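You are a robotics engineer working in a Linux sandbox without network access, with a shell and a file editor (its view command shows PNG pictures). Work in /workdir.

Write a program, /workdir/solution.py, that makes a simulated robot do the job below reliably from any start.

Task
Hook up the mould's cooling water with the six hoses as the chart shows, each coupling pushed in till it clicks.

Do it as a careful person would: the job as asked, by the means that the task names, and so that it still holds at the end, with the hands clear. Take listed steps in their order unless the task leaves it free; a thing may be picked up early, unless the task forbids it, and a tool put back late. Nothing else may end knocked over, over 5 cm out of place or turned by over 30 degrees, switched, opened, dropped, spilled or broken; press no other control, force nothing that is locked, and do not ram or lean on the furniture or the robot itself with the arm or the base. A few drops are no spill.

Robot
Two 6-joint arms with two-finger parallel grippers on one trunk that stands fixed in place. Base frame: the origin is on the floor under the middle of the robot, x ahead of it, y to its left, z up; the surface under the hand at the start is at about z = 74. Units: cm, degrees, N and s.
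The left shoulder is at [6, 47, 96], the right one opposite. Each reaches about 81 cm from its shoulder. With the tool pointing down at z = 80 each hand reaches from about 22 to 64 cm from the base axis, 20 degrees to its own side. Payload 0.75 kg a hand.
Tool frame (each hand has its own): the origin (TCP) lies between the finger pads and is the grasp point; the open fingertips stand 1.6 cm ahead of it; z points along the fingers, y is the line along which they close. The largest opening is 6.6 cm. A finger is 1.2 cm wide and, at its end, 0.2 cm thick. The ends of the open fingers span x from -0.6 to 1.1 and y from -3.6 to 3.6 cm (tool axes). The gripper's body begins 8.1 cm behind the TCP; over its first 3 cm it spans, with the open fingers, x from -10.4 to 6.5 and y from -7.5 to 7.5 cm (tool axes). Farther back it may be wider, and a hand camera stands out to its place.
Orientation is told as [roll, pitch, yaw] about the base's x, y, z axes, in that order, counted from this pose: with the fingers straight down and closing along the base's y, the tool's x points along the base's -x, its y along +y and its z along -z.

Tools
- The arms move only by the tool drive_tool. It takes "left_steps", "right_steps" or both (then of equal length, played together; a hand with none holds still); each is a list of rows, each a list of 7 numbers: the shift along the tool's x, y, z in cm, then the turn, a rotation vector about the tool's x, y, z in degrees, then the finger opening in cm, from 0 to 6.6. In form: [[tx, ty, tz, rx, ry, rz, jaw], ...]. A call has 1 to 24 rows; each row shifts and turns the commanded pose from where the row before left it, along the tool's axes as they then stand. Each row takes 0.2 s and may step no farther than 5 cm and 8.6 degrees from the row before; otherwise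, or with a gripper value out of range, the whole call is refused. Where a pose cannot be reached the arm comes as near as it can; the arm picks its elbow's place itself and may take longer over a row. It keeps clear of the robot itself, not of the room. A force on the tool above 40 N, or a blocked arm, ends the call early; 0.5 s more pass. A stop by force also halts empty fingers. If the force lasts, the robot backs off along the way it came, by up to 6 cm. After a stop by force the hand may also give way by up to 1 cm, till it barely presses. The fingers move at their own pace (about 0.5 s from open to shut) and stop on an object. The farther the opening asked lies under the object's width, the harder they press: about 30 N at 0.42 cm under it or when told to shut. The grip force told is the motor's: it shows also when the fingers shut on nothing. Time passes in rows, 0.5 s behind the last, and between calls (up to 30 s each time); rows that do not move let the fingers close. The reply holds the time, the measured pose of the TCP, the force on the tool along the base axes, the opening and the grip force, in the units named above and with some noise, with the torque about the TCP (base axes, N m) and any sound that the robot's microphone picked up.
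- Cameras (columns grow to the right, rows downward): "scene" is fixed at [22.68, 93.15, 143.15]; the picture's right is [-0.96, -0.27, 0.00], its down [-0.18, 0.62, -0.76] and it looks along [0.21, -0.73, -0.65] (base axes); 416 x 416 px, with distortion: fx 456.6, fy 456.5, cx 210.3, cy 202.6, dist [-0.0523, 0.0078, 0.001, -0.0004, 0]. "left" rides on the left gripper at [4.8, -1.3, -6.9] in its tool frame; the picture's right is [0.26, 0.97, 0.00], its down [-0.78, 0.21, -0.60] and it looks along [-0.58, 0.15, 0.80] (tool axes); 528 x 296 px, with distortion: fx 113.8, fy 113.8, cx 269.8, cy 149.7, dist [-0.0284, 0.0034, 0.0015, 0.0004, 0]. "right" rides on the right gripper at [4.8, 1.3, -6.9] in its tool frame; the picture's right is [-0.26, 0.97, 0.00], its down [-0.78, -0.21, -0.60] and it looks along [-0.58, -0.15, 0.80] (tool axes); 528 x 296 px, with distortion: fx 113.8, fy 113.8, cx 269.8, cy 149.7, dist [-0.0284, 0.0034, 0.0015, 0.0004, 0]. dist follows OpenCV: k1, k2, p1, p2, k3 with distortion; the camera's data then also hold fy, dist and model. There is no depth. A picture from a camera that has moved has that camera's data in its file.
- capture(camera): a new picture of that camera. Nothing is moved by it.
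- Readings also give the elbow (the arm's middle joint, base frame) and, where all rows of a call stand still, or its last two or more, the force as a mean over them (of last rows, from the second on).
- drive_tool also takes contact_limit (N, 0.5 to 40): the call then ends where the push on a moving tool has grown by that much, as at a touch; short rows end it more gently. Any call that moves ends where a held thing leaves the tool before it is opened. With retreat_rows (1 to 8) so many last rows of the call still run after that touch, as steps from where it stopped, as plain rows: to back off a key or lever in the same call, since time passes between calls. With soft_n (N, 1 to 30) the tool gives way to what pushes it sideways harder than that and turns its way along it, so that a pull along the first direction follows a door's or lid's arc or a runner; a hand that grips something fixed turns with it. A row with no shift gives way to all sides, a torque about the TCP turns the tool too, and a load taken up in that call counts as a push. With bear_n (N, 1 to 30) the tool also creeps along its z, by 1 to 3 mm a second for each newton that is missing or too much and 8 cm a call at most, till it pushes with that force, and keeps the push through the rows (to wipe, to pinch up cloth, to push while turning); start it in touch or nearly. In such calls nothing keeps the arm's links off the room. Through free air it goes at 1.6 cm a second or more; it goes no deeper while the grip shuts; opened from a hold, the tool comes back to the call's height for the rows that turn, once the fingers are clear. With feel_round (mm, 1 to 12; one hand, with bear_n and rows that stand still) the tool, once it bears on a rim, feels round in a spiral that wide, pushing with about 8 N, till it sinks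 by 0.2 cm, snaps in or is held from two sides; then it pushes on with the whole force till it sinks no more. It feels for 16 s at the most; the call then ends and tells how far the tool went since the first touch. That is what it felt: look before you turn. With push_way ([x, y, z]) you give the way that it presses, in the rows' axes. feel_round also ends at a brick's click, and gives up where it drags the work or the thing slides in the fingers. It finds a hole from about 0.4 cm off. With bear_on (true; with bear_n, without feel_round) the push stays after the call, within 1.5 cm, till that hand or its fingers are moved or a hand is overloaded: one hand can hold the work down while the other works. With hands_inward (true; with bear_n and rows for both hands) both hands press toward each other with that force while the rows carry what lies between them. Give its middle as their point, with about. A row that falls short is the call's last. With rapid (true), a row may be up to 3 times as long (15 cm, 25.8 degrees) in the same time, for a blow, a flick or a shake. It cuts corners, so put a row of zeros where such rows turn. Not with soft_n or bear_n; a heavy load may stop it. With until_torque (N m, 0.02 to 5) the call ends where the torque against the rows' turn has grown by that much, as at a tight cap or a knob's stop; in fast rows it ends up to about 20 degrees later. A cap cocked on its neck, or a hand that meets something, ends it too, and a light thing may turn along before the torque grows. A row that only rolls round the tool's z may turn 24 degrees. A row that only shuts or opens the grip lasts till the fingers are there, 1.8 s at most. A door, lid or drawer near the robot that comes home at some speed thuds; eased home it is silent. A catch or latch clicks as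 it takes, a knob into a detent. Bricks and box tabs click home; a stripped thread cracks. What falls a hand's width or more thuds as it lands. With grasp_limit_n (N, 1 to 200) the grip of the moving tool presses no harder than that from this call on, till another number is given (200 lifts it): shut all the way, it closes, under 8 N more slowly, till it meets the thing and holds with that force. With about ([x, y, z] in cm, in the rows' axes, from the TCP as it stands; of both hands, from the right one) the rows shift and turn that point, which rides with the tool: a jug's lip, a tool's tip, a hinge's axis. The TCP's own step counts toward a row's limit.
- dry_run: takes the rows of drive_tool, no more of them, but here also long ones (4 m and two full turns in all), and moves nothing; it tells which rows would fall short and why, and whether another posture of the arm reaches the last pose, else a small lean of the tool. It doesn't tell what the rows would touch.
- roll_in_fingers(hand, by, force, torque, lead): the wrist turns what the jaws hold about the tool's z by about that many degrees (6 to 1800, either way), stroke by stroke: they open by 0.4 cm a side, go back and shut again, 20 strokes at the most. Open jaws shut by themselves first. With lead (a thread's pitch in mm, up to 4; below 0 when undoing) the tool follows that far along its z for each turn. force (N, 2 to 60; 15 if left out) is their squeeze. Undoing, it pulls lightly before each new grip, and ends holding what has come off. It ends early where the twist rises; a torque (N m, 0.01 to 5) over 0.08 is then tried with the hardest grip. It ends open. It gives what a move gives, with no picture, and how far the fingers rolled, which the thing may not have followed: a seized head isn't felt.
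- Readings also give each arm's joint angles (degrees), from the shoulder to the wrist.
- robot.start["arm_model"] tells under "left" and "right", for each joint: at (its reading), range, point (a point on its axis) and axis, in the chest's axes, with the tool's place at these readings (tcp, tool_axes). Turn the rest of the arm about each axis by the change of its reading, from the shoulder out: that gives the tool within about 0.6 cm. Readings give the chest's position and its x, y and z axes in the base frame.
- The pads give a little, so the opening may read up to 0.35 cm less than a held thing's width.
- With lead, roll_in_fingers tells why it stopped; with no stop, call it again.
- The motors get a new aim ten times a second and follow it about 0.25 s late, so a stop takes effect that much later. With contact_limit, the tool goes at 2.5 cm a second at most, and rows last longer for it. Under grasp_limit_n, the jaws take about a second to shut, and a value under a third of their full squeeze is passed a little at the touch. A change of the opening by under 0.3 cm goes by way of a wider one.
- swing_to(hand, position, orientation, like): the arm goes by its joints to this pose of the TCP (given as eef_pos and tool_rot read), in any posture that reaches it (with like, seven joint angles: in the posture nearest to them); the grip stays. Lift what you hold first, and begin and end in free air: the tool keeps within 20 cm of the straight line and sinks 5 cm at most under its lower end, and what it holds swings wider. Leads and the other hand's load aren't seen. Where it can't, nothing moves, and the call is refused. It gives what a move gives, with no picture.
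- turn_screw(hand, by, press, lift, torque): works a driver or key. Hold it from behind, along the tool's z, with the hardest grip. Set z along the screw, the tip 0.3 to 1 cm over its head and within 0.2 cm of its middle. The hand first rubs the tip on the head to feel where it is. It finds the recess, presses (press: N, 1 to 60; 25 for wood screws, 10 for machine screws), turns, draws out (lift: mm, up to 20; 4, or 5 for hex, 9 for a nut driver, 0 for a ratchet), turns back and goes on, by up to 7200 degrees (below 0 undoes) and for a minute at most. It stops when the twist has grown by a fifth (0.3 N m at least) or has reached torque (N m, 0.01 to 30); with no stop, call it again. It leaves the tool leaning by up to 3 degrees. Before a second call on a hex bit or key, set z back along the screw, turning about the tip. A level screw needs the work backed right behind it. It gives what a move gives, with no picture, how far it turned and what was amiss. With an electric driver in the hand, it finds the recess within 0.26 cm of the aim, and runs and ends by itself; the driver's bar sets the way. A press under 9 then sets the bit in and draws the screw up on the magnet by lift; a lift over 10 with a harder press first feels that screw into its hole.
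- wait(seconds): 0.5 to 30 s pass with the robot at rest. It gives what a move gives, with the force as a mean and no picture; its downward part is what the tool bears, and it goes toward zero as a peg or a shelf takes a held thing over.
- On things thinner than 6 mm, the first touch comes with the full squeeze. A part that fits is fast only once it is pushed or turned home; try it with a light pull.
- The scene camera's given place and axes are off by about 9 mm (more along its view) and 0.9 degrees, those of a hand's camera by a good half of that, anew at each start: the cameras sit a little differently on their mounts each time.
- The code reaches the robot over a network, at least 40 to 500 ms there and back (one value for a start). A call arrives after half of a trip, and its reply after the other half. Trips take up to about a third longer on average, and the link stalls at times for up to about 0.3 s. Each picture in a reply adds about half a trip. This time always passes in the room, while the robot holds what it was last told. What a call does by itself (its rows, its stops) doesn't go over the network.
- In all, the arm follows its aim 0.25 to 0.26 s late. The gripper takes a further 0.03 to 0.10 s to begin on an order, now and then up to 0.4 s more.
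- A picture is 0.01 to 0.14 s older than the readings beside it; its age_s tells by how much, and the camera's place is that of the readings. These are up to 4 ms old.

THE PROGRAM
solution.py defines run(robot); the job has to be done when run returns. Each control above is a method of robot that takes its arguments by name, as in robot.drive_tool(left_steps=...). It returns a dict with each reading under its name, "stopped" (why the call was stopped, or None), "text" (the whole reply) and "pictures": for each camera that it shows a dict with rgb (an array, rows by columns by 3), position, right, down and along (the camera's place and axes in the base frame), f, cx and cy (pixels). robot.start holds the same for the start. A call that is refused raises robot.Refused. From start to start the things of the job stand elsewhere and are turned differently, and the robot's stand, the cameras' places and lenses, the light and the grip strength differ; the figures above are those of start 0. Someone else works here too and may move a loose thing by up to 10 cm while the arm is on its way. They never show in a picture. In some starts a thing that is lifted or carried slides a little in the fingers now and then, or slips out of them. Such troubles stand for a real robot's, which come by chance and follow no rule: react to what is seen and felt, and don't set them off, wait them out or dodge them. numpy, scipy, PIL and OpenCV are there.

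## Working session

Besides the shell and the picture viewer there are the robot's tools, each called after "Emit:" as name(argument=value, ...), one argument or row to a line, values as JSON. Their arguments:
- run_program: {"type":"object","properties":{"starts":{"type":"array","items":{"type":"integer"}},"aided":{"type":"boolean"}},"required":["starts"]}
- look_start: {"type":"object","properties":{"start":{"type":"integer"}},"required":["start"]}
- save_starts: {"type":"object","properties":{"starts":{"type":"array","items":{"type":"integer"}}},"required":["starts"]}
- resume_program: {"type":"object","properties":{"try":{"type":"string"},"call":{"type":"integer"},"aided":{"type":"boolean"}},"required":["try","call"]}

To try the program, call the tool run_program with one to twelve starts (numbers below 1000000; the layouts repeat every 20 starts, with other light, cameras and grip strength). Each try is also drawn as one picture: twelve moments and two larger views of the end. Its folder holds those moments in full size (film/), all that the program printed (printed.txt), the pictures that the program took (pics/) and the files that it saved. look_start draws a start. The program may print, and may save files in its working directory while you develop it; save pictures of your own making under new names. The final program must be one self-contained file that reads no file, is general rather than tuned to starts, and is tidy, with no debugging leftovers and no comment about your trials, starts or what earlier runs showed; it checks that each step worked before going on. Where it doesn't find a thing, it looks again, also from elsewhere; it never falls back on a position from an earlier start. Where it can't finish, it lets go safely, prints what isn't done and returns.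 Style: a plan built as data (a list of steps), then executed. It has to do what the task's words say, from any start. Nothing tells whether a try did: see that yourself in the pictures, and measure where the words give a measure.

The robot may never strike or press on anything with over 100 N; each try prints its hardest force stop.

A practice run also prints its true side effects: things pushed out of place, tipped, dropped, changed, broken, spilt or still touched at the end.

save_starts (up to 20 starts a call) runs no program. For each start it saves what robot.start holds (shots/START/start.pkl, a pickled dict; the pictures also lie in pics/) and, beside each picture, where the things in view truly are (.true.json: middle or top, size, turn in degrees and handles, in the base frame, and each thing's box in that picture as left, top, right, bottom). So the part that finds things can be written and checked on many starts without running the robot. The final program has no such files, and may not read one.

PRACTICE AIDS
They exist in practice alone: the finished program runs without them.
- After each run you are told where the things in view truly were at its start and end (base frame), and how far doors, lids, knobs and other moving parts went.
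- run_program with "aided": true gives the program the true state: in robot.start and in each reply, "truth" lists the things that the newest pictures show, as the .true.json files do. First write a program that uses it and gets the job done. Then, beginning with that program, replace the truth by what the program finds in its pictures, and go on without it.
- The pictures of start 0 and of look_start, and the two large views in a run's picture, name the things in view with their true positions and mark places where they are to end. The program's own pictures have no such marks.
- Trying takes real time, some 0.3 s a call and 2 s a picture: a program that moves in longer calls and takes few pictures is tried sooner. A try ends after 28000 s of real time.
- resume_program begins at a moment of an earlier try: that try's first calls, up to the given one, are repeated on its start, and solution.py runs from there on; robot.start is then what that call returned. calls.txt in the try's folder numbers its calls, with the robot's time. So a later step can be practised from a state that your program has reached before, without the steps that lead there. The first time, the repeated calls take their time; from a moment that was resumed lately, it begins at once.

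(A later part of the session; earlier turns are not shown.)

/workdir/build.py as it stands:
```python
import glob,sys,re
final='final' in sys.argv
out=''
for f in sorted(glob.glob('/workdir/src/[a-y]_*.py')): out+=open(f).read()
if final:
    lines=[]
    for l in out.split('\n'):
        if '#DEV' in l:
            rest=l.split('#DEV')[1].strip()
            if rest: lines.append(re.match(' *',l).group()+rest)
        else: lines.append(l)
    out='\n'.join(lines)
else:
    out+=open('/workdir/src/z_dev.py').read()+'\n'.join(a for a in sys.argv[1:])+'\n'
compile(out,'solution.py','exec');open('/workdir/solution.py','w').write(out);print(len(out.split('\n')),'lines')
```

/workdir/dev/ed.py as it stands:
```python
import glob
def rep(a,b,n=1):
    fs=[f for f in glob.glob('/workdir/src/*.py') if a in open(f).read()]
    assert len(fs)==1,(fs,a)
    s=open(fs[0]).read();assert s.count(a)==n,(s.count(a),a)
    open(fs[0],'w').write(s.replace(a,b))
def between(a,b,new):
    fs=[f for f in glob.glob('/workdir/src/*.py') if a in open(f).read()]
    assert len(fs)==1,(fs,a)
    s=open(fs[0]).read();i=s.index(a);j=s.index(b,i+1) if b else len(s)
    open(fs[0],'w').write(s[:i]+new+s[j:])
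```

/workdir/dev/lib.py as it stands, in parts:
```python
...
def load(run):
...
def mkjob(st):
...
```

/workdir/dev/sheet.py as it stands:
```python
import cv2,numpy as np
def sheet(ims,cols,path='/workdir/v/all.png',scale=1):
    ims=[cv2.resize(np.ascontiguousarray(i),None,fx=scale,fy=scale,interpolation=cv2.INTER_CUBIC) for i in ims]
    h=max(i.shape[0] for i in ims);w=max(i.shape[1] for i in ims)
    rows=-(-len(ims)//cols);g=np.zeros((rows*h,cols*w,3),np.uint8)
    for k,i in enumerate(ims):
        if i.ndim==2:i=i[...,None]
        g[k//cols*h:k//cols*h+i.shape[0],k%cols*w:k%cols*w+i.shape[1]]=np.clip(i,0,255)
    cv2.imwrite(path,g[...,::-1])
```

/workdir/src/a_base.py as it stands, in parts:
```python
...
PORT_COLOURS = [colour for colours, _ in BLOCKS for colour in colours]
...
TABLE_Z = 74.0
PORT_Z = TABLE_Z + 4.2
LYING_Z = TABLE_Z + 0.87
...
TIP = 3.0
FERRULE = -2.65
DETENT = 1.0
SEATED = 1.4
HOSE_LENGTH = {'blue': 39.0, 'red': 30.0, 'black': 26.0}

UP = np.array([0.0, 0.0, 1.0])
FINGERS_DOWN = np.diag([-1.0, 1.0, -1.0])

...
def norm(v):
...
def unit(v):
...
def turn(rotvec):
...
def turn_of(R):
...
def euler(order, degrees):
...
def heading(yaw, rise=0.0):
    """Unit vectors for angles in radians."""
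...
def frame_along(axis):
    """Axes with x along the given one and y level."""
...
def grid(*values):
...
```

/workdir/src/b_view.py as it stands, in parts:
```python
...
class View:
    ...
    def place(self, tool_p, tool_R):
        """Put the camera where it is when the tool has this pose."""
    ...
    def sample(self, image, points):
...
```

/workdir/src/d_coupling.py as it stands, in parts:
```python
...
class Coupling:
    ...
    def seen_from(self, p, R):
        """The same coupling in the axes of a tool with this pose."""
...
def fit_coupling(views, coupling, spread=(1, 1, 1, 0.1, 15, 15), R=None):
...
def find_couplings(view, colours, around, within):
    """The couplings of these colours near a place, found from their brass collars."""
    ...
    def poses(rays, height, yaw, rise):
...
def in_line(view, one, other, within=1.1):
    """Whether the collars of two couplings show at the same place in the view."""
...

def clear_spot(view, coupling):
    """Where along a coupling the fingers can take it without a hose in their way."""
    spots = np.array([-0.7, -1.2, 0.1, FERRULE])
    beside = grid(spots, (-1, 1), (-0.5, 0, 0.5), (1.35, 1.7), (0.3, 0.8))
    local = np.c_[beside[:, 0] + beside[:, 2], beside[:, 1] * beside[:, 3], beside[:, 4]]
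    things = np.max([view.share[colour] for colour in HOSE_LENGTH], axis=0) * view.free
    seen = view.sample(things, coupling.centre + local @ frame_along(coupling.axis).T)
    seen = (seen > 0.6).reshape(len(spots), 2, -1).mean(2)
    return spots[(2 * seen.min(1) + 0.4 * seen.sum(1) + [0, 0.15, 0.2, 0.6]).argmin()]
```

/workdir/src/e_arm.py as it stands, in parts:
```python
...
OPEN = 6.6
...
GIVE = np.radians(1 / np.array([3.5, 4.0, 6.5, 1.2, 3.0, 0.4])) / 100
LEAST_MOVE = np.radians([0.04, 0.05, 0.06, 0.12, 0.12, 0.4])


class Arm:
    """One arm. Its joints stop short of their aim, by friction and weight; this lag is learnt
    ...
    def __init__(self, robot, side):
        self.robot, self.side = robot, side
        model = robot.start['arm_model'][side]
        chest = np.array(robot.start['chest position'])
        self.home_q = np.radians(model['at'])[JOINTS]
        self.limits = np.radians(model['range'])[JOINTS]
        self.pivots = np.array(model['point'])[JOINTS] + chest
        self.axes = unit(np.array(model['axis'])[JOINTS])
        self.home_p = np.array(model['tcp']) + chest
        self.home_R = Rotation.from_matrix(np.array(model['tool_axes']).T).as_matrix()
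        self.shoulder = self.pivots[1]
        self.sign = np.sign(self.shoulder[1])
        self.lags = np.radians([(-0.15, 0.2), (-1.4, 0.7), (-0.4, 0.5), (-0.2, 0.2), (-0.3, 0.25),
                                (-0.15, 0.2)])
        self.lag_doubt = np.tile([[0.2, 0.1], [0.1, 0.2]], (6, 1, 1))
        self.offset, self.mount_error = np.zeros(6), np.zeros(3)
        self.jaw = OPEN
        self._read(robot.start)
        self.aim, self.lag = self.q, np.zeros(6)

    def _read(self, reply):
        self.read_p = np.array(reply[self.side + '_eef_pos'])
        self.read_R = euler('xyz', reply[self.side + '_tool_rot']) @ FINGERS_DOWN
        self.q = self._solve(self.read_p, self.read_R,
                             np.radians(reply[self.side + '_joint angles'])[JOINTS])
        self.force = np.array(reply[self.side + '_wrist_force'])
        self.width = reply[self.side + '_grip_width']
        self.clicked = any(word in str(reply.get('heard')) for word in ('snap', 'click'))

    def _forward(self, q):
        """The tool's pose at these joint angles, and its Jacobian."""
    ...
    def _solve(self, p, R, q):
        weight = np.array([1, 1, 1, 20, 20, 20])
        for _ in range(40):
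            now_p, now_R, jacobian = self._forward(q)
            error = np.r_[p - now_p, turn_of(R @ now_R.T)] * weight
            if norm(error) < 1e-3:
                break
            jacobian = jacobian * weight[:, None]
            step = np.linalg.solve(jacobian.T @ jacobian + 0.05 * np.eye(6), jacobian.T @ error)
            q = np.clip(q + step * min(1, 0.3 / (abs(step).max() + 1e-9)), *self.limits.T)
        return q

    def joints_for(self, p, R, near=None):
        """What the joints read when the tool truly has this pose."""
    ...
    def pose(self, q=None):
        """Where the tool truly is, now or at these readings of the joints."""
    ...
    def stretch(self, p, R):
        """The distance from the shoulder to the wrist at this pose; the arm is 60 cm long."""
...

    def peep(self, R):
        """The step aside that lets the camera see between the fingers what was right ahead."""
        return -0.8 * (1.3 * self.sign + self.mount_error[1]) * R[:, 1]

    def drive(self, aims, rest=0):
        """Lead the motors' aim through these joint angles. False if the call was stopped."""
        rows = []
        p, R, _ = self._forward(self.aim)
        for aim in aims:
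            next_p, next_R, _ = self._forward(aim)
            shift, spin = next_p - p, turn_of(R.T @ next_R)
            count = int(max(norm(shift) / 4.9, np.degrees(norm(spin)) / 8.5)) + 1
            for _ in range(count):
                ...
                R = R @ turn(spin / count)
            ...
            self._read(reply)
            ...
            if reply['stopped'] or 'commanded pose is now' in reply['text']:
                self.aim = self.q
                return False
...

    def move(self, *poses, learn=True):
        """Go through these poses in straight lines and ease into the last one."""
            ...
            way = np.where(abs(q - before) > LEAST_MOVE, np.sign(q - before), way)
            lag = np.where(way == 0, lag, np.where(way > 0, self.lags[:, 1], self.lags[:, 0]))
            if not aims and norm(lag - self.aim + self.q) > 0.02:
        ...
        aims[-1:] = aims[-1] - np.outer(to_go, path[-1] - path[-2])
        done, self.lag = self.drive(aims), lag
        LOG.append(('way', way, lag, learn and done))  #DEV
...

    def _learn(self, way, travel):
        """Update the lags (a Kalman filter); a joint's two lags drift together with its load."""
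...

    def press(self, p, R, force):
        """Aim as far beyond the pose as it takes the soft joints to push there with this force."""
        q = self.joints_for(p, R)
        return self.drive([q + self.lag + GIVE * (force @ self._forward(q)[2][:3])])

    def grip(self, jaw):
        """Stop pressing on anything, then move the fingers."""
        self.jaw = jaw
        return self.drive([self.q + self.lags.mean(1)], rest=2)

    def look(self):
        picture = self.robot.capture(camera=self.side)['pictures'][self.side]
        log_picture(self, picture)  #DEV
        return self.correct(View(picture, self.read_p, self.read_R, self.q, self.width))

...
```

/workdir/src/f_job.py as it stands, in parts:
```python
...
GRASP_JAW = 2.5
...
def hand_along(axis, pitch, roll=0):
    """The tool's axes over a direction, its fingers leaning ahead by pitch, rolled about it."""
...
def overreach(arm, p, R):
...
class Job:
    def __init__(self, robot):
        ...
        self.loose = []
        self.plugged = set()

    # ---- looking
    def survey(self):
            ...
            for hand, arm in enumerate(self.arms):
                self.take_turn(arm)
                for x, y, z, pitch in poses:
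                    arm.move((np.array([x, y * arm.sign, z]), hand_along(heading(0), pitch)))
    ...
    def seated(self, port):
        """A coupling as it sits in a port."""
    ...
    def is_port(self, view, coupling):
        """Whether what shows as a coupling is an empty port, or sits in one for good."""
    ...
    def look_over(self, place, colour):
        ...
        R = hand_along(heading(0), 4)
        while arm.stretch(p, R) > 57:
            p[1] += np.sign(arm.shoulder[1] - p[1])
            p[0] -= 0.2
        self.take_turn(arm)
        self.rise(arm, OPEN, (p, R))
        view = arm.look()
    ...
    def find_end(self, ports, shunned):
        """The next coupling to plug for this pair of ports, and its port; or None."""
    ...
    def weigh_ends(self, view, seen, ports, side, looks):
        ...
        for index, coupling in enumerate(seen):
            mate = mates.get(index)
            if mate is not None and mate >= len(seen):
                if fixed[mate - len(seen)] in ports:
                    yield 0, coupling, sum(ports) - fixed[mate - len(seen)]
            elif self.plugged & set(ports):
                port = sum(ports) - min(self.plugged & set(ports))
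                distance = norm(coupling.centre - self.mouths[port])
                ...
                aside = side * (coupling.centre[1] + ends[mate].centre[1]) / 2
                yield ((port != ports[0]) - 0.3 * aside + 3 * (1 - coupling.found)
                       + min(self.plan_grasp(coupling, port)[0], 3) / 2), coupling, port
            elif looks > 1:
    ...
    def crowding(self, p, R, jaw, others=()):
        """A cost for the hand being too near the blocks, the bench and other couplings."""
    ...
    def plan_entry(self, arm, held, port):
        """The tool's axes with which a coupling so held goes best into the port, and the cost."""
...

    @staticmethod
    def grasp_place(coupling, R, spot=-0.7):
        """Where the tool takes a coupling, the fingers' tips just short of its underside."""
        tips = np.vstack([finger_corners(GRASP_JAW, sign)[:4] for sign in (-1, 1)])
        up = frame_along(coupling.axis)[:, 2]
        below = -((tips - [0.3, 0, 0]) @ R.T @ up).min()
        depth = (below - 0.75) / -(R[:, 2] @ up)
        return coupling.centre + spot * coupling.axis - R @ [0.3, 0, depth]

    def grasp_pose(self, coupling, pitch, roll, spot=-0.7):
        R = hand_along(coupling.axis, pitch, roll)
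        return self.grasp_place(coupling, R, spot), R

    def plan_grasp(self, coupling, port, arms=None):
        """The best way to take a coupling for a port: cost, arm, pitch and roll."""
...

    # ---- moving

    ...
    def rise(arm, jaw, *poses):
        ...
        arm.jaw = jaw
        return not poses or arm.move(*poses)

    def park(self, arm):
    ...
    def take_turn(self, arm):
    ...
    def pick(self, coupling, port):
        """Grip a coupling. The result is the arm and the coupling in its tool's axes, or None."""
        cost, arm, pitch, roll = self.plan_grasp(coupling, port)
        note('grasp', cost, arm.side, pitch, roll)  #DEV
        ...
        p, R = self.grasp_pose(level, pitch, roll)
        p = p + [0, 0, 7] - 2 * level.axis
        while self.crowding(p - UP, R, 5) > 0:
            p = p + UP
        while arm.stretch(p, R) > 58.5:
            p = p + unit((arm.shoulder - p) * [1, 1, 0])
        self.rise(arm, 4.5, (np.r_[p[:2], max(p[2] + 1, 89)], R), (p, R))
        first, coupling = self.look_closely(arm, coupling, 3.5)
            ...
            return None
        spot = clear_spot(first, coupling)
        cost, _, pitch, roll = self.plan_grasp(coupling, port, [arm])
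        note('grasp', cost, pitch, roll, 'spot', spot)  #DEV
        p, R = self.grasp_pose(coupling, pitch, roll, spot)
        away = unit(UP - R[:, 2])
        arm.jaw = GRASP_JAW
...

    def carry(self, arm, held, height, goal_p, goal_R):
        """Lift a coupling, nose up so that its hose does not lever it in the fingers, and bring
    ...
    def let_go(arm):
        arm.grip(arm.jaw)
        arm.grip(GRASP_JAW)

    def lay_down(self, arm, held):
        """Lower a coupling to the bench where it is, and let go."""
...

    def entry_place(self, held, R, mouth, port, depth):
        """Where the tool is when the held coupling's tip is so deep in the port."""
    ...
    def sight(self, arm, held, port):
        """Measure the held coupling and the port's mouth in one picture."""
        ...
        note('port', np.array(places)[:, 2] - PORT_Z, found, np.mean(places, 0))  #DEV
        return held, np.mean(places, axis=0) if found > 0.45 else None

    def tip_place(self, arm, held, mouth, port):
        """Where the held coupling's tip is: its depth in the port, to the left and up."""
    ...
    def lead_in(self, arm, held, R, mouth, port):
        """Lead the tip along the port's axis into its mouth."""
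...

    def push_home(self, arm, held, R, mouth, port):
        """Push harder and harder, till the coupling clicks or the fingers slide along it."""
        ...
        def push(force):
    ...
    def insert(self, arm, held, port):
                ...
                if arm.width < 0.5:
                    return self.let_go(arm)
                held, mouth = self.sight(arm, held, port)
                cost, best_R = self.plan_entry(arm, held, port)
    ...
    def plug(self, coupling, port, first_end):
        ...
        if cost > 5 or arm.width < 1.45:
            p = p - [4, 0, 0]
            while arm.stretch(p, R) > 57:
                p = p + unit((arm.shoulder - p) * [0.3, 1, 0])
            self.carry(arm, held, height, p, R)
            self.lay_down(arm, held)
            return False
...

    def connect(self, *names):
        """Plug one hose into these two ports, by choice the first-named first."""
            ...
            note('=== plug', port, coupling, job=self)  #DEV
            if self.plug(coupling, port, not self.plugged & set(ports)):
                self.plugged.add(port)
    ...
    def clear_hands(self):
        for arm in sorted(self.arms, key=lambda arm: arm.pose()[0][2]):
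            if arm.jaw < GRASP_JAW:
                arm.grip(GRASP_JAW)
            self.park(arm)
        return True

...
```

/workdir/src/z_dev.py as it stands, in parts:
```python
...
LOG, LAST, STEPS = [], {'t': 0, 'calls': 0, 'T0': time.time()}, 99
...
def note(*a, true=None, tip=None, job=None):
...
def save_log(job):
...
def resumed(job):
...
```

```bash
cd /workdir/dev && cat > e20.py <<'E'
from ed import *
rep('''LEAST_MOVE = np.radians([0.04, 0.05, 0.06, 0.12, 0.12, 0.4])
''','''LEAST_MOVE = np.radians([0.04, 0.05, 0.06, 0.12, 0.12, 0.4])
USUAL_LAGS = np.radians([(-0.15, 0.2), (-1.4, 0.7), (-0.4, 0.5), (-0.2, 0.2), (-0.3, 0.25),
                         (-0.15, 0.2)])
''')
between('''        self.lags = np.radians([(-0.15''','''        self.lag_doubt = np''','''        self.lags = USUAL_LAGS.copy()
''')
rep('''        self.jaw = OPEN
        self._read''','''        self.jaw, self.clicked = OPEN, False
        self._read''')
rep('''        self.clicked = any(word in str(reply.get('heard')) for word in ('snap', 'click'))
''','''        self._listen(reply)

    def _listen(self, reply):
        self.clicked |= any(word in str(reply.get('heard')) for word in ('snap', 'click'))
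''')
rep('''            q = np.clip(q + step * min(1, 0.3 / (abs(step).max() + 1e-9)), *self.limits.T)
''','''            q = q + step * min(1, 0.3 / (abs(step[:5]).max() + 1e-9))
            q = np.r_[np.clip(q[:5], *self.limits[:5].T), (q[5] + np.pi) % (2 * np.pi) - np.pi]
''')
rep('''    def peep(self, R):''','''    def strain(self, p, R):
        """A cost for the joints being near the ends of their ranges at this pose."""
        q = self.joints_for(p, R, self.home_q)
        room = np.degrees(np.minimum(q - self.limits[:, 0], self.limits[:, 1] - q))
        return 0.4 * np.maximum([10, 14, 32, 10, 10, 14] - room, 0).sum()

    def peep(self, R):''')
between('''    def move(self, *poses, learn=True):''','''    def _learn(''','''    def _line(self, q, p, R):
        """The joint angles on a straight way to a pose, the hand turning as its wrist allows."""
        start_p, start_R = self.pose(q)
        end = self.joints_for(p, R, q)
        middle_R = self.pose((q + end) / 2)[1] if abs(end - q)[5] > 2 else start_R
        first, second = turn_of(start_R.T @ middle_R), turn_of(middle_R.T @ R)
        angle = norm(first) + norm(second)
        count = int(max(norm(p - start_p) / 3.6, np.degrees(angle) / 7)) + 1
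        for share in np.arange(1, count + 1) / count:
            past = share * angle - norm(first)
            q = self.joints_for(start_p + share * (p - start_p),
                                middle_R @ turn(past * unit(first if past < 0 else second)), q)
            yield q

    def _lag_for(self, way, resting):
        return np.where(way == 0, resting, np.where(way > 0, self.lags[:, 1], self.lags[:, 0]))

    def move(self, *poses, learn=True):
        """Go through these poses in straight lines and ease into the last one."""
        path = [self.q]
        for p, R in poses:
            path += self._line(path[-1], p, R)
        aims, way, lag = [], np.zeros(6), self.aim - self.q
        for before, q in zip(path, path[1:]):
            way = np.where(abs(q - before) > LEAST_MOVE, np.sign(q - before), way)
            lag = self._lag_for(way, lag)
            if not aims and norm(lag - self.aim + self.q) > 0.02:
                aims.append(before + 0.8 * lag + 0.2 * (self.aim - self.q))
            aims.append(q + lag)
        stride = norm(self.pose(path[-1])[0] - self.pose(path[-2])[0])
        to_go = np.array([0.6, 0.3, 0.1, 0]) / max(stride, 1) ** 0.6
        aims[-1:] = aims[-1] - np.outer(to_go, path[-1] - path[-2])
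        done, self.lag = self.drive(aims), lag
        LOG.append(('way', way, lag, learn and done))  #DEV
        if done and learn:
            self._learn(way, min(norm(path[-1] - path[0]), 0.5))
        return done

    def check_aim(self):
        """In free air the aim lies near the joints; if it does not, the robot has reset it."""
        if abs(self.aim - self.q - USUAL_LAGS.mean(1)).max() > np.radians(2.6):
            note('RESYNC', np.degrees(self.aim - self.q))  #DEV
            self.lags, self.aim = USUAL_LAGS.copy(), self.q + USUAL_LAGS.mean(1)

''')
between('''    def press(self''','''    def grip(''','''    def press(self, p, R, force):
        """Aim as far beyond the pose as it takes the soft joints to push there with this force."""
        q = self.joints_for(p, R)
        way = np.clip((q - self.q) / (3 * LEAST_MOVE), -1, 1)
        lag = self.lags.mean(1) + way * (self.lags[:, 1] - self.lags[:, 0]) / 2
        return self.drive([q + lag + GIVE * (force @ self._forward(q)[2][:3])])

''')
rep("done, self.lag = self.drive(aims), lag","done = self.drive(aims)")
rep("self.aim, self.lag = self.q, np.zeros(6)","self.aim = self.q")
between('''    def _lag_for(''','''    def move(''','')
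rep("lag = self._lag_for(way, lag)","lag = np.where(way == 0, lag, np.where(way > 0, self.lags[:, 1], self.lags[:, 0]))")
rep('''        picture = self.robot.capture(camera=self.side)['pictures'][self.side]
''','''        reply = self.robot.capture(camera=self.side)
        self._listen(reply)
        picture = reply['pictures'][self.side]
''')
rep('''        return not poses or arm.move(*poses)
''','''        if arm.move(*poses) and poses[-1][0][2] > 90:
            arm.check_aim()
''')
between('''    def carry(self''','''    @staticmethod
    def let_go''','''    @staticmethod
    def carry(arm, held, height, goal_p, goal_R, detour=np.zeros(3)):
        """Lift a coupling, nose up so that its hose does not lever it in the fingers, and bring
        it to a pose, coming down beside that by the detour."""
        p, R = arm.pose()
        back = p + 3 * unit(UP - R[:, 2]) - 1.5 * unit((R @ held.axis) * [1, 1, 0])
        nose_up = euler('y', -min(1.5 * (height - PORT_Z), 28))
        high = [(arm.within_reach(np.r_[place[:2], max(height, back[2] + 3)], axes @ nose_up),
                 axes @ nose_up) for place, axes in ((back, R), (goal_p + detour, goal_R))]
        low = [(goal_p + share * detour + rise * UP, goal_R)
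               for share, rise in ((1, 3), (0, 2.2), (0, 0))]
        return arm.move((back, R), *high, *low)

''')
rep('''    def strain(self''','''    def within_reach(self, p, R, most=57):
        """The place, drawn toward the arm's own side as far as its length demands."""
        while self.stretch(p, R) > most:
            p = p + 0.5 * unit((self.shoulder - p) * [0.5, 1, 0])
        return p

    def strain(self''')
rep('''        while arm.stretch(p, R) > 57:
            p[1] += np.sign(arm.shoulder[1] - p[1])
            p[0] -= 0.2
        self.take_turn(arm)
        self.rise(arm, OPEN, (p, R))''','''        self.take_turn(arm)
        self.rise(arm, OPEN, (arm.within_reach(p, R), R))''')
rep('''        while arm.stretch(p, R) > 58.5:
            p = p + unit((arm.shoulder - p) * [1, 1, 0])
''','''        p = arm.within_reach(p, R, 58.5)
''')
rep('''            p = p - [4, 0, 0]
            while arm.stretch(p, R) > 57:
                p = p + unit((arm.shoulder - p) * [0.3, 1, 0])
            self.carry(arm, held, height, p, R)
''','''            self.carry(arm, held, height, arm.within_reach(p - [4, 0, 0], R), R)
''')
E
python3 e20.py; cat > x_land.py <<'E'
def run(robot):
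    job = Job(robot); resumed(job)
    ports = (3,4) if 3 not in job.plugged else (8,7)
    coupling, port = job.find_end(ports, [])
    arm, held = job.pick(coupling, port)
    other = sum(ports)-port
    F = frame_along(job.axes[port]); sg = np.sign((job.mouths[other]-job.mouths[port])@F[:,1]); F[:,1]*=sg
    cost, R = job.plan_entry(arm, held, port)
    p = job.entry_place(held, R, job.mouths[port], port, -4.5) + arm.peep(R)
    nb = 2*other-port
    note('LAND other', (job.mouths[other]-job.mouths[port])@F, job.axes[other]@F)
    for h,b,a in TESTS:
        job.carry(arm, held, LYING_Z+h, p, R, F@[-b,a,0])
        view = arm.look(); arm.drive([arm.aim])
        me = arm.pose()[0]
        seen = [c for c in find_couplings(view, ['red'], me, 20) if not job.is_port(view, c) and norm(np.cross(c.centre-view.p, unit(me-view.p)))>2.5]
        T = [t for t in LAST['truth'] if t['name']=='hose coupling' and 3<norm(np.array(t['centre'])-me)<17 and min(norm(job.seated(k).centre-t['centre']) for k in job.plugged)>2]
        note('LAND', h,b,a, 'w', arm.width, 'true', [((np.array(t['centre'])-job.mouths[port])@F, round(t['yaw']+90), t.get('tilt'), round(-(np.array(t['centre'])-job.mouths[nb])@frame_along(job.axes[nb])[:,1]*sg,1)) for t in T], 'seen', [((c.centre-job.mouths[port])@F, round(c.found,2)) for c in seen])
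    save_log(job)
E
cd /workdir && echo 015_start0 > resume.txt && python3 build.py "TESTS=[(25,0,0),(25,0,-4),(25,4,-4),(25,4,0),(25,8,-4),(25,4,-7),(25,0,-7)]" "$(cat dev/x_land.py)"
```

```text
1325 lines
```

Emit:
resume_program(
  try="015_start0",
  call=167,
  aided=true,
)

```text
start 0: the program ran to its end; ended at 294 s after 30 calls; force stops 0; side effects: cw red hose1 a is still touched; picture: runs/016_start0/film.png
truly, at the start (base frame, cm): black hose middle [46.5, 57.3, 74.6]; hose coupling middle [56.1, 57.3, 74.9], turned -112.0 degrees; hose coupling middle [53.4, 50.6, 74.9], turned -112.0 degrees; red hose middle [34.3, 38.8, 74.6]; hose coupling middle [44.6, 39.0, 74.9], turned -109.0 degrees; hose coupling middle [42.2, 32.2, 74.9], turned -109.0 degrees; blue hose middle [33.0, 19.2, 74.6]; hose coupling middle [45.4, 17.9, 74.9], turned -113.0 degrees; hose coupling middle [42.7, 11.3, 74.9], turned -113.0 degrees; blue hose middle [26.4, 3.1, 74.6]; hose coupling middle [38.8, 4.0, 74.9], turned -103.0 degrees; hose coupling middle [37.3, -3.0, 74.9], turned -102.0 degrees; red hose middle [29.7, -9.9, 74.6]; hose coupling middle [39.8, -8.4, 74.9], turned -102.0 degrees; hose coupling middle [38.4, -15.4, 74.9], turned -102.0 degrees; black hose middle [33.9, -29.4, 74.6]
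truly, at the end (base frame, cm): black hose middle [46.5, 57.3, 74.6]; hose coupling middle [56.1, 57.3, 74.9], turned -112.0 degrees; hose coupling middle [53.4, 50.6, 74.9], turned -112.0 degrees; red hose middle [38.3, 21.4, 76.7]; hose coupling middle [47.9, 22.9, 78.1], turned -98.0 degrees; hose coupling middle [47.8, 19.4, 75.1], turned -84.0 degrees; blue hose middle [41.6, 21.0, 76.5]; hose coupling middle [54.5, 27.4, 78.2], turned -96.0 degrees; hose coupling middle [51.4, 12.2, 78.2], turned -92.0 degrees; blue hose middle [40.8, 1.0, 76.8]; hose coupling middle [51.4, 7.9, 78.1], turned -89.0 degrees; hose coupling middle [52.8, -8.0, 78.2], turned -116.0 degrees; red hose middle [29.7, -9.9, 74.6]; hose coupling middle [39.8, -8.4, 74.9], turned -102.0 degrees; hose coupling middle [38.4, -15.4, 74.9], turned -102.0 degrees; black hose middle [33.9, -29.4, 74.6]
```

```bash
cd /workdir; grep -E "LAND|EXTRA|RESY" runs/016_start0/notes.txt | sed 's/array//g' | cut -c1-220; echo 015_start18 > resume.txt
```

```text
253 c176 p2 LAND other [-1.54  7.15  0.  ] [ 0.99 -0.14  0.  ]
259 c179 p3 LAND 25 0 0 w 1.65 true [(([-8.54,  8.8 , -3.  ]), -15, 80, (3.6))] seen [(([-8.3 ,  8.99, -3.04]), (0.81))]
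265 c182 p4 LAND 25 0 -4 w 1.65 true [(([-7.83,  6.07, -3.1 ]), -3, 83, (6.2))] seen [(([-7.59,  6.28, -3.01]), (0.84))]
270 c185 p5 LAND 25 4 -4 w 1.65 true [(([-8.46,  7.27, -3.1 ]), -9, 83, (5.1))] seen [(([-8.21,  7.51, -3.03]), (0.85))]
276 c188 p6 LAND 25 4 0 w 1.65 true [(([-9.  ,  8.46, -3.1 ]), -13, 81, (4.0))] seen [(([-8.64,  8.67, -3.09]), (0.83))]
282 c191 p7 LAND 25 8 -4 w 1.65 true [(([-8.67,  7.91, -3.1 ]), -12, 82, (4.5))] seen [(([-8.35,  8.2 , -3.15]), (0.82))]
288 c194 p8 LAND 25 4 -7 w 1.65 true [(([-7.75,  5.96, -3.1 ]), -1, 83, (6.3))] seen [(([-7.44,  6.15, -3.04]), (0.89))]
294 c197 p9 LAND 25 0 -7 w 1.65 true [(([-7.36,  4.48, -3.1 ]), 6, 83, (7.7))] seen [(([-7.06,  4.7 , -3.03]), (0.68))]
```

Emit:
resume_program(
  try="015_start18",
  call=300,
  aided=true,
)

```text
start 18: the program ran to its end; ended at 543 s after 31 calls; force stops 0; side effects: cw red hose2 b is still touched; picture: runs/017_start18/film.png
truly, at the start (base frame, cm): black hose middle [52.2, 50.5, 74.6]; hose coupling middle [61.6, 48.7, 74.9], turned -123.0 degrees; hose coupling middle [57.7, 42.6, 74.9], turned -123.0 degrees; red hose middle [32.9, 28.6, 74.6]; hose coupling middle [42.5, 32.4, 74.9], turned -89.0 degrees; hose coupling middle [42.6, 25.2, 74.9], turned -89.0 degrees; blue hose middle [31.1, 14.1, 74.6]; hose coupling middle [43.5, 15.0, 74.9], turned -103.0 degrees; hose coupling middle [41.9, 7.9, 74.9], turned -103.0 degrees; blue hose middle [33.8, 2.2, 74.6]; hose coupling middle [46.2, 1.6, 74.9], turned -110.0 degrees; hose coupling middle [43.8, -5.2, 74.9], turned -110.0 degrees; red hose middle [39.8, -13.5, 74.6]; hose coupling middle [50.1, -13.5, 74.9], turned -111.0 degrees; hose coupling middle [47.6, -20.2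, 74.9], turned -111.0 degrees; black hose middle [30.3, -26.4, 74.6]
truly, at the end (base frame, cm): black hose middle [44.9, 33.1, 77.8]; hose coupling middle [54.2, 35.9, 78.2], turned -98.0 degrees; hose coupling middle [53.1, 27.9, 78.2], turned -98.0 degrees; red hose middle [41.5, 19.8, 76.5]; hose coupling middle [51.8, 19.2, 78.2], turned -99.0 degrees; hose coupling middle [49.1, 23.5, 74.9], turned -58.0 degrees; blue hose middle [43.0, 14.4, 77.2]; hose coupling middle [52.3, 23.1, 78.1], turned -94.0 degrees; hose coupling middle [56.4, 7.2, 78.2], turned -92.0 degrees; blue hose middle [44.1, -4.3, 76.5]; hose coupling middle [56.4, 2.8, 78.1], turned -88.0 degrees; hose coupling middle [54.7, -13.0, 78.2], turned -96.0 degrees; red hose middle [39.9, -3.7, 76.7]; hose coupling middle [49.7, -3.1, 75.1], turned -106.0 degrees; hose coupling middle [49.1, -7.5, 78.2], turned -94.0 degrees; black hose middle [30.3, -26.4, 74.6]
```

```bash
cd /workdir; grep -E "LAND|EXTRA|RESY" runs/017_start18/notes.txt | sed 's/array//g' | cut -c1-220
```

```text
499 c310 p2 LAND other [0.78 7.8  0.  ] [1.   0.08 0.  ]
505 c313 p3 LAND 25 0 0 w 1.67 true [(([-8.85, 10.75, -3.2 ]), 12, 85, (0.5))] seen [(([-9.22, 11.22, -3.38]), (0.59))]
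512 c316 p4 LAND 25 0 -4 w 1.67 true [(([-7.15,  6.56, -3.  ]), -10, 80, (4.8))] seen [(([-7.76,  6.75, -2.88]), (0.88))]
518 c319 p5 LAND 25 4 -4 w 1.67 true [(([-8.12,  7.5 , -3.1 ]), -3, 81, (3.8))] seen [(([-8.59,  7.72, -2.98]), (0.87))]
524 c322 p6 LAND 25 4 0 w 1.67 true [(([-9.04, 10.64, -3.2 ]), 12, 87, (0.6))] seen [(([-9.42, 11.12, -3.4 ]), (0.57))]
531 c325 p7 LAND 25 8 -4 w 1.67 true [(([-7.93,  7.71, -3.  ]), -2, 80, (3.6))] seen [(([-8.43,  8.  , -2.97]), (0.91))]
537 c328 p8 LAND 25 4 -7 w 1.67 true [(([-7.06,  6.77, -3.  ]), -10, 79, (4.6))] seen [(([-7.54,  7.  , -2.95]), (0.92))]
543 c331 p9 LAND 25 0 -7 w 1.67 true [(([-6.76,  5.29, -3.1 ]), -16, 82, (6.1))] seen [(([-7.23,  5.5 , -3.  ]), (0.79))]
```

```bash
cd /workdir/dev && cat > e21.py <<'E'
from ed import *
between('''def clear_spot(''',None,'''def spot_costs(view, coupling):
    """What speaks against each spot for the fingers, with the hoses that lie in their way."""
    beside = grid(SPOTS, (-1, 1), (-0.5, 0, 0.5), (1.35, 1.7), (0.3, 0.8))
    local = np.c_[beside[:, 0] + beside[:, 2], beside[:, 1] * beside[:, 3], beside[:, 4]]
    things = np.max([view.share[colour] for colour in HOSE_LENGTH], axis=0) * view.free
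    seen = view.sample(things, coupling.centre + local @ frame_along(coupling.axis).T)
    seen = (seen > 0.6).reshape(len(SPOTS), 2, -1).mean(2)
    return {spot: cost + 16 * sides.min() + 3 * sides.sum()
            for (spot, cost), sides in zip(SPOTS.items(), seen)}


''')
rep('''DETENT = 1.0
''','''DETENT = 1.0
''')
rep('''SEATED = 1.4
''','''SEATED = 1.4
# Where along a coupling the fingers may take it, and at what cost. Only a grip on the sleeve
# serves for plugging; by the ferrule or the hose it can be laid down in a better place.
SPOTS = {-0.7: 0, -1.2: 1.1, 0.1: 1.5, FERRULE: 4.5, -4.0: 5.5, -5.5: 6.5, -7.0: 7.5}
''')
between('''    def plan_grasp(self''','''    # ---- moving''','''    def plan_grasp(self, coupling, port, arms, spots=SPOTS):
        """The best way to take a coupling for a port: cost, arm, and pitch, roll and spot."""
        others = [c for c in self.loose if 1.2 < norm(c.centre - coupling.centre) < 12]
        options = []
        for arm, pitch in itertools.product(arms, (-20, -5, 5, 10, 15, 20, 25, 30)):
            held = coupling.seen_from(*self.grasp_pose(coupling, pitch, 0, -0.7))
            entry = min(self.plan_entry(arm, held, port)[0], 5)
            ease = ((pitch - 14) / 20) ** 2 + 0.003 * norm(coupling.centre - arm.pose()[0])
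            options += [(ease + abs(roll) / 16 + spots[spot] + entry * (spot > FERRULE),
                         arm, (pitch, roll, spot))
                        for roll in (-30, -20, -12, -6, 0, 6, 12, 20, 30) for spot in spots]
        best = (np.inf,)
        for cost, arm, grasp in sorted(options, key=lambda option: option[0]):
            if cost < best[0]:
                p, R = self.grasp_pose(coupling, *grasp)
                cost += overreach(arm, p, R) + self.crowding(p, R, GRASP_JAW, others)
                if cost < best[0] and cost + arm.strain(p, R) < best[0]:
                    best = cost + arm.strain(p, R), arm, grasp
        return best

    def open_spot(self, port, taken):
        """The step from the front of a port to where a coupling lies clear of the taken ones."""
        front = self.mouths - 7.5 * self.axes
        steps = [front[other] - front[port] for other in (port - 1, port + 1) if other in taken]
        if len(steps) == 2:
            return np.mean(steps, axis=0)
        return sum((min(norm(step) - 6, 0) * unit(step) for step in steps), np.zeros(3))

    def landing_detour(self, port, other):
        """Where beside its port a hose's first end comes down, so that the second one, which
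        hangs from it and lands 10 cm aside, comes to lie between the plugged couplings."""
        if 2 * other - port not in self.plugged or abs(other - port) > 1:
            return np.zeros(3)
        front = self.mouths - 7.5 * self.axes
        side = np.cross(UP, self.axes[port]) * np.sign(port - other)
        aside = (front[other] + self.open_spot(other, self.plugged | {port}) - front[port]) @ side
        return side * max(1.35 * (aside - 10), -7.5)

''')
rep('''    def grasp_pose(self, coupling, pitch, roll, spot=-0.7):''','''    def grasp_pose(self, coupling, pitch, roll, spot):''')
rep('''    def grasp_place(coupling, R, spot=-0.7):
        """Where the tool takes a coupling, the fingers' tips just short of its underside."""''','''    def grasp_place(coupling, R, spot, under=0.75):
        """Where the tool takes a coupling, the fingers' tips so far under its axis."""''')
rep("depth = (below - 0.75) /","depth = (below - under) /")
rep('''                yield ((port != ports[0]) - 0.3 * aside + 3 * (1 - coupling.found)
                       + min(self.plan_grasp(coupling, port)[0], 3) / 2), coupling, port''','''                ahead = (self.mouths[sum(ports) - port] - self.mouths[port]) @ self.axes[port]
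                grasp = min(self.plan_grasp(coupling, port, self.arms)[0], 4)
                yield ((port != ports[0]) - 0.3 * aside - np.clip(0.5 * ahead, -1.2, 1.2)
                       + 3 * (1 - coupling.found) + grasp / 2), coupling, port''')
rep('''            mate = mates.get(index)
            if mate is not None and mate >= len(seen):''','''            mate = mates.get(index)
            begun = [port for port in ports if port in self.begun - self.plugged
                     and in_line(view, coupling, self.seated(port), 1.3)]
            if begun:
                yield -99, coupling, begun[0]
            elif mate is not None and mate >= len(seen):''')
rep("        self.plugged = set()\n","        self.begun, self.plugged = set(), set()\n")
between('''        cost, arm, pitch, roll = self.plan_grasp(coupling, port)''','''        p = p + [0, 0, 7]''','''        cost, arm, grasp = self.plan_grasp(coupling, port, self.arms)
        note('grasp', cost, arm.side, *grasp)  #DEV
        self.take_turn(arm)
        level = Coupling(coupling.colour, coupling.centre, unit(coupling.axis * [1, 1, 0.3]))
        p, R = self.grasp_pose(level, *grasp[:2], -0.7)
''')
between('''        spot = clear_spot(first''','''        away = unit(UP - R''','''        cost, _, grasp = self.plan_grasp(coupling, port, [arm], spot_costs(first, coupling))
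        note('grasp', cost, *grasp[:2], 'spot', grasp[2])  #DEV
        p, R = self.grasp_pose(coupling, *grasp)
''')
rep("p, R = self.grasp_pose(coupling, pitch, roll, spot)\n        arm.move((p + 1.7","p, R = self.grasp_pose(coupling, *grasp)\n        arm.move((p + 1.7")
between('''    def lay_down(self''','''    def entry_place(''','''    def lay_down(self, arm, held, port):
        """Lower a coupling from the front of its port to the bench, and let go."""
        p, R = arm.pose()
        drop = min((p + R @ (held.centre + s * held.axis))[2] for s in (-1, 1)) - LYING_Z
        p = arm.within_reach(p + self.open_spot(port, self.plugged) - 2 * self.axes[port], R)
        arm.move((p, R), (p - np.clip(drop - 0.7, 0, p[2] - TABLE_Z - 2.4) * UP, R), learn=False)
        arm.grip(GRASP_JAW)

''')
rep("if found > 0.45 else None","if found > 0.55 else None")
between('''    def push_home(self''','''    def connect(self''','''    def push(self, arm, held, R, mouth, port):
        """Push harder and harder, till the coupling clicks or the fingers slide along it. False
        if its tip has missed the hole."""
        axis = self.axes[port]

        def depth():
            return self.tip_place(arm, held, mouth, port)[0]

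        def press(force):
            nose_up = turn(np.radians(0.08 * force) * np.cross(axis, UP)) @ R
            done = arm.press(self.entry_place(held, nose_up, mouth, port, depth() + 0.2), nose_up,
                             force * axis)
            note('push', force, self.tip_place(arm, held, mouth, port), arm.force, arm.clicked, tip=arm)  #DEV
            return done

        slid = 1.85 if arm.width > 1.4 else 2.8
        for force, least in ((7, -0.3), (14, 0.25), (19, 0.5), (23, 0.6), (26, 0.6), (28, 0.6)):
            done = press(force)
            if arm.clicked:
                press(0.7 * force)
            if arm.clicked or not done or not least < depth() < slid or norm(arm.force) > 35:
                break
        return arm.clicked or depth() > 0.6

    def regrip(self, arm, held, R, mouth, port):
        """Grip a coupling that hangs in its port behind the sleeve. The result is that coupling
        in the tool's axes, or None."""
        arm.move((self.entry_place(held, R, mouth, port, -2), R))
        hanging = Coupling(held.colour, mouth - (TIP - DETENT) * self.axes[port],
                           unit(self.axes[port] + 0.04 * UP))
        seen = fit_coupling([arm.look()], hanging, (0.3, 0.2, 0.1, 0.1, 2, 2))
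        note('hanging', hanging, seen, true=seen)  #DEV
        if seen.found < 0.45:
            return None
        p = self.grasp_place(seen, R, FERRULE, 1.2)
        arm.move((p - 0.5 * self.axes[port], R))
        arm.move((p, R), learn=False)
        arm.grip(0)
        note('regrip', arm.force, arm.pose()[0] - p, tip=arm)  #DEV
        return seen.seen_from(*arm.pose()) if arm.width > 0.7 else None

    def holds(self, arm, held, R, mouth, port):
        """Whether the held coupling stays in its port under a light pull."""
        depth = self.tip_place(arm, held, mouth, port)[0]
        for pull in (0.5, 1.2):
            arm.press(self.entry_place(held, R, mouth, port, depth - pull), R,
                      -6 * pull * self.axes[port])
        note('PULL', self.tip_place(arm, held, mouth, port)[0] - depth, arm.force, tip=arm)  #DEV
        return arm.width > 0.7 and self.tip_place(arm, held, mouth, port)[0] > depth - 0.9

    def push_home(self, arm, held, R, mouth, port):
        """Let go of a coupling that is in its port. Till it has clicked, take it again and push
        against the back of its sleeve; if that does not help, take it out."""
        for attempt in range(4):
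            self.let_go(arm)
            gripped = not arm.clicked and self.regrip(arm, held, R, mouth, port)
            if gripped:
                self.push(arm, gripped, R, mouth, port)
                arm.grip(0)
                if attempt and not arm.clicked:
                    arm.clicked = self.holds(arm, gripped, R, mouth, port)
                    if not arm.clicked:
                        self.draw_back(arm, gripped, R, mouth, port)
                        return self.lay_down(arm, gripped, port)
        self.let_go(arm)
        note('released', arm.force, tip=arm)  #DEV
        return arm.clicked

    def draw_back(self, arm, held, R, mouth, port):
        arm.move((self.entry_place(held, R, mouth, port, -1), R),
                 (self.entry_place(held, R, mouth, port, -4.5) + arm.peep(R), R), learn=False)

    def insert(self, arm, held, port):
        """Plug the coupling that is held in front of the port. If it fails, lay it down."""
        for nudge in ([0, 0, -0.04], [-0.1, 0, -0.16], [-0.3, 0, 0.1]):
            for staged in (False, True):
                if arm.width < 0.5:
                    return self.let_go(arm)
                seen, mouth = self.sight(arm, held, port)
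                if seen.found < 0.5:
                    return self.lay_down(arm, held, port)
                held = seen
                cost, best_R = self.plan_entry(arm, held, port)
                note('entry', cost)  #DEV
                if cost > 4 or (mouth is None and staged):
                    return self.lay_down(arm, held, port)
                if not staged:
                    R, mouth = best_R, self.mouths[port] if mouth is None else mouth
                    p = self.entry_place(held, R, mouth, port, -2.8) + arm.peep(R)
                    arm.move((p - self.axes[port], R), (p, R))
            mouth = mouth + frame_along(self.axes[port]) @ nudge
            arm.clicked = False
            self.lead_in(arm, held, R, mouth, port)
            if self.push(arm, held, R, mouth, port):
                self.begun.add(port)
                return self.push_home(arm, held, R, mouth, port)
            self.draw_back(arm, held, R, mouth, port)
        return self.lay_down(arm, held, port)

    def plug(self, coupling, port, other):
        """Take a coupling to a port and plug it in; its hose is to lead to the other port."""
        picked = self.pick(coupling, port)
        if not picked:
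            return False
        arm, held = picked
        cost, R = self.plan_entry(arm, held, port)
        p = self.entry_place(held, R, self.mouths[port], port, -4.5) + arm.peep(R)
        p = arm.within_reach(p, R, 59)
        if other in self.plugged:
            height, detour = PORT_Z + min(3 + 0.3 * norm(p - arm.pose()[0]), 9), np.zeros(3)
        else:
            detour = self.landing_detour(port, other)
            height = LYING_Z + 0.6 * HOSE_LENGTH[held.colour] + (7 if detour.any() else 1)
        if not self.carry(arm, held, height, p, R, detour) and arm.width > 0.5:
            self.carry(arm, held, height, p, R, detour)
        if cost > 4 or arm.width < 1.45:
            return self.lay_down(arm, held, port)
        return self.insert(arm, held, port)

''')
rep("self.plug(coupling, port, not self.plugged & set(ports))","self.plug(coupling, port, sum(ports) - port)")
rep("goal_R, detour=np.zeros(3)):","goal_R, detour):")
rep('''        arm.grip(arm.jaw)
        arm.grip(GRASP_JAW)
''','''        if arm.jaw < GRASP_JAW:
            arm.grip(arm.jaw)
            arm.grip(GRASP_JAW)
''')
rep('''            if arm.jaw < GRASP_JAW:
                arm.grip(GRASP_JAW)
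            self.park(arm)''','''            self.let_go(arm)
            self.park(arm)''')
rep('''        low = [(goal_p + share * detour + rise * UP, goal_R)
               for share, rise in ((1, 3), (0, 2.2), (0, 0))]
        return arm.move((back, R), *high, *low)''','''        low = [detour + 3 * UP] * int(detour.any()) + [2.2 * UP, 0 * UP]
        return arm.move((back, R), *high, *[(goal_p + step, goal_R) for step in low])''')
E
python3 e21.py; cd ..; python3 build.py TRIES=4; cd dev; cat > t21.py <<'E'
from lib import *
L,job,P=load('015_3')
for i,l in enumerate(L):
    if l[0]=='note' and l[1].startswith('=== plug'):
        import re
        port=int(l[1].split()[2]);j=mkjob(L[i+1][2]);n=[float(x) for x in re.findall(r'-?\d+\.?\d*',l[1].split('(')[1])]
        c=Coupling(PORT_COLOURS[port],np.array(n[:3]),heading(*np.radians(n[3:5])))
        t=time.time();r=j.plan_grasp(c,port,j.arms);print(port,c,'%.1f'%r[0],r[1].side,r[2],'%.2fs'%(time.time()-t), j.landing_detour(port,{3:4,4:3,7:8,8:7}.get(port,port+3)))
a=job.arms[0]
for yaw in (100,140,170,-170,-140,-100):
    Q=list(a._line(a.home_q,np.array([42,20,85.]),hand_along(heading(np.radians(yaw)),10)));print(yaw,len(Q),np.degrees(Q[-1]).round(),np.degrees(abs(np.diff(Q,axis=0)).max()).round())
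E
python3 t21.py
```

```text
1376 lines
6 u(39.86 -2.82 74.63 y-15 r-4 f1.00) 0.4 right (20, 0, -0.7) 0.06s [0. 0. 0.]
6 u(36.91 3.12 75.67 y-4 r-5 f1.00) 0.7 right (25, 0, -0.7) 0.06s [0. 0. 0.]
6 u(39.31 11.48 78.44 y99 r5 f1.00) 1.1 left (15, 0, -0.7) 0.14s [0. 0. 0.]
5 u(41.47 13.94 75.43 y98 r0 f1.00) 0.8 left (15, 0, -0.7) 0.08s [0. 0. 0.]
2 u(40.27 11.38 77.19 y27 r-5 f1.00) 0.1 left (15, 0, -0.7) 0.10s [0. 0. 0.]
5 u(44.83 2.41 74.96 y8 r-1 f1.00) 0.5 left (25, 0, -0.7) 0.12s [0. 0. 0.]
3 d(38.97 22.27 74.55 y7 r-3 f1.00) 0.1 left (15, 0, -0.7) 0.11s [0. 0. 0.]
3 d(44.04 14.34 77.87 y16 r-3 f1.00) 0.1 left (15, 0, -0.7) 0.07s [0. 0. 0.]
4 d(49.41 5.66 75.04 y-6 r-7 f1.00) 0.7 left (25, 0, -0.7) 0.07s [0. 0. 0.]
1 a(49.70 43.12 75.59 y-5 r-8 f1.00) 0.1 left (15, 0, -0.7) 0.06s [0. 0. 0.]
0 a(46.46 31.21 75.12 y21 r-6 f1.00) 0.1 left (15, 0, -0.7) 0.06s [0. 0. 0.]
0 a(46.17 31.91 75.46 y24 r-6 f1.00) 0.1 left (15, 0, -0.7) 0.08s [0. 0. 0.]
8 d(46.13 -20.13 74.72 y-11 r-5 f1.00) 0.2 right (20, 0, -0.7) 0.09s [0. 0. 0.]
8 d(45.04 -15.31 74.78 y-6 r-6 f1.00) 0.2 right (20, 0, -0.7) 0.10s [0. 0. 0.]
7 d(50.32 -11.46 74.88 y-16 r-7 f1.00) 0.7 right (30, 0, -0.7) 0.18s [0. 0. 0.]
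7 d(49.48 -9.40 78.03 y-9 r-5 f1.00) 0.1 right (15, 0, -0.7) 0.12s [0. 0. 0.]
10 a(44.88 -29.50 75.25 y13 r-7 f1.00) 0.1 right (15, 0, -0.7) 0.06s [0. 0. 0.]
11 a(46.60 -31.27 78.46 y-10 r-15 f1.00) 0.1 right (15, 0, -0.7) 0.07s [0. 0. 0.]
100 15 [ 40.  32.  85.  -7.  69. 146.] 7.0
140 21 [ 38.  33.  82.  -1.  72. 180.] 7.0
170 27 [  36.   33.   84.    4.   71. -153.] 7.0
-170 24 [  34.   32.   86.    7.   68. -136.] 7.0
-140 20 [  33.   29.   90.   10.   62. -109.] 7.0
-100 15 [ 33.  25.  97.  11.  53. -70.] 8.0
```

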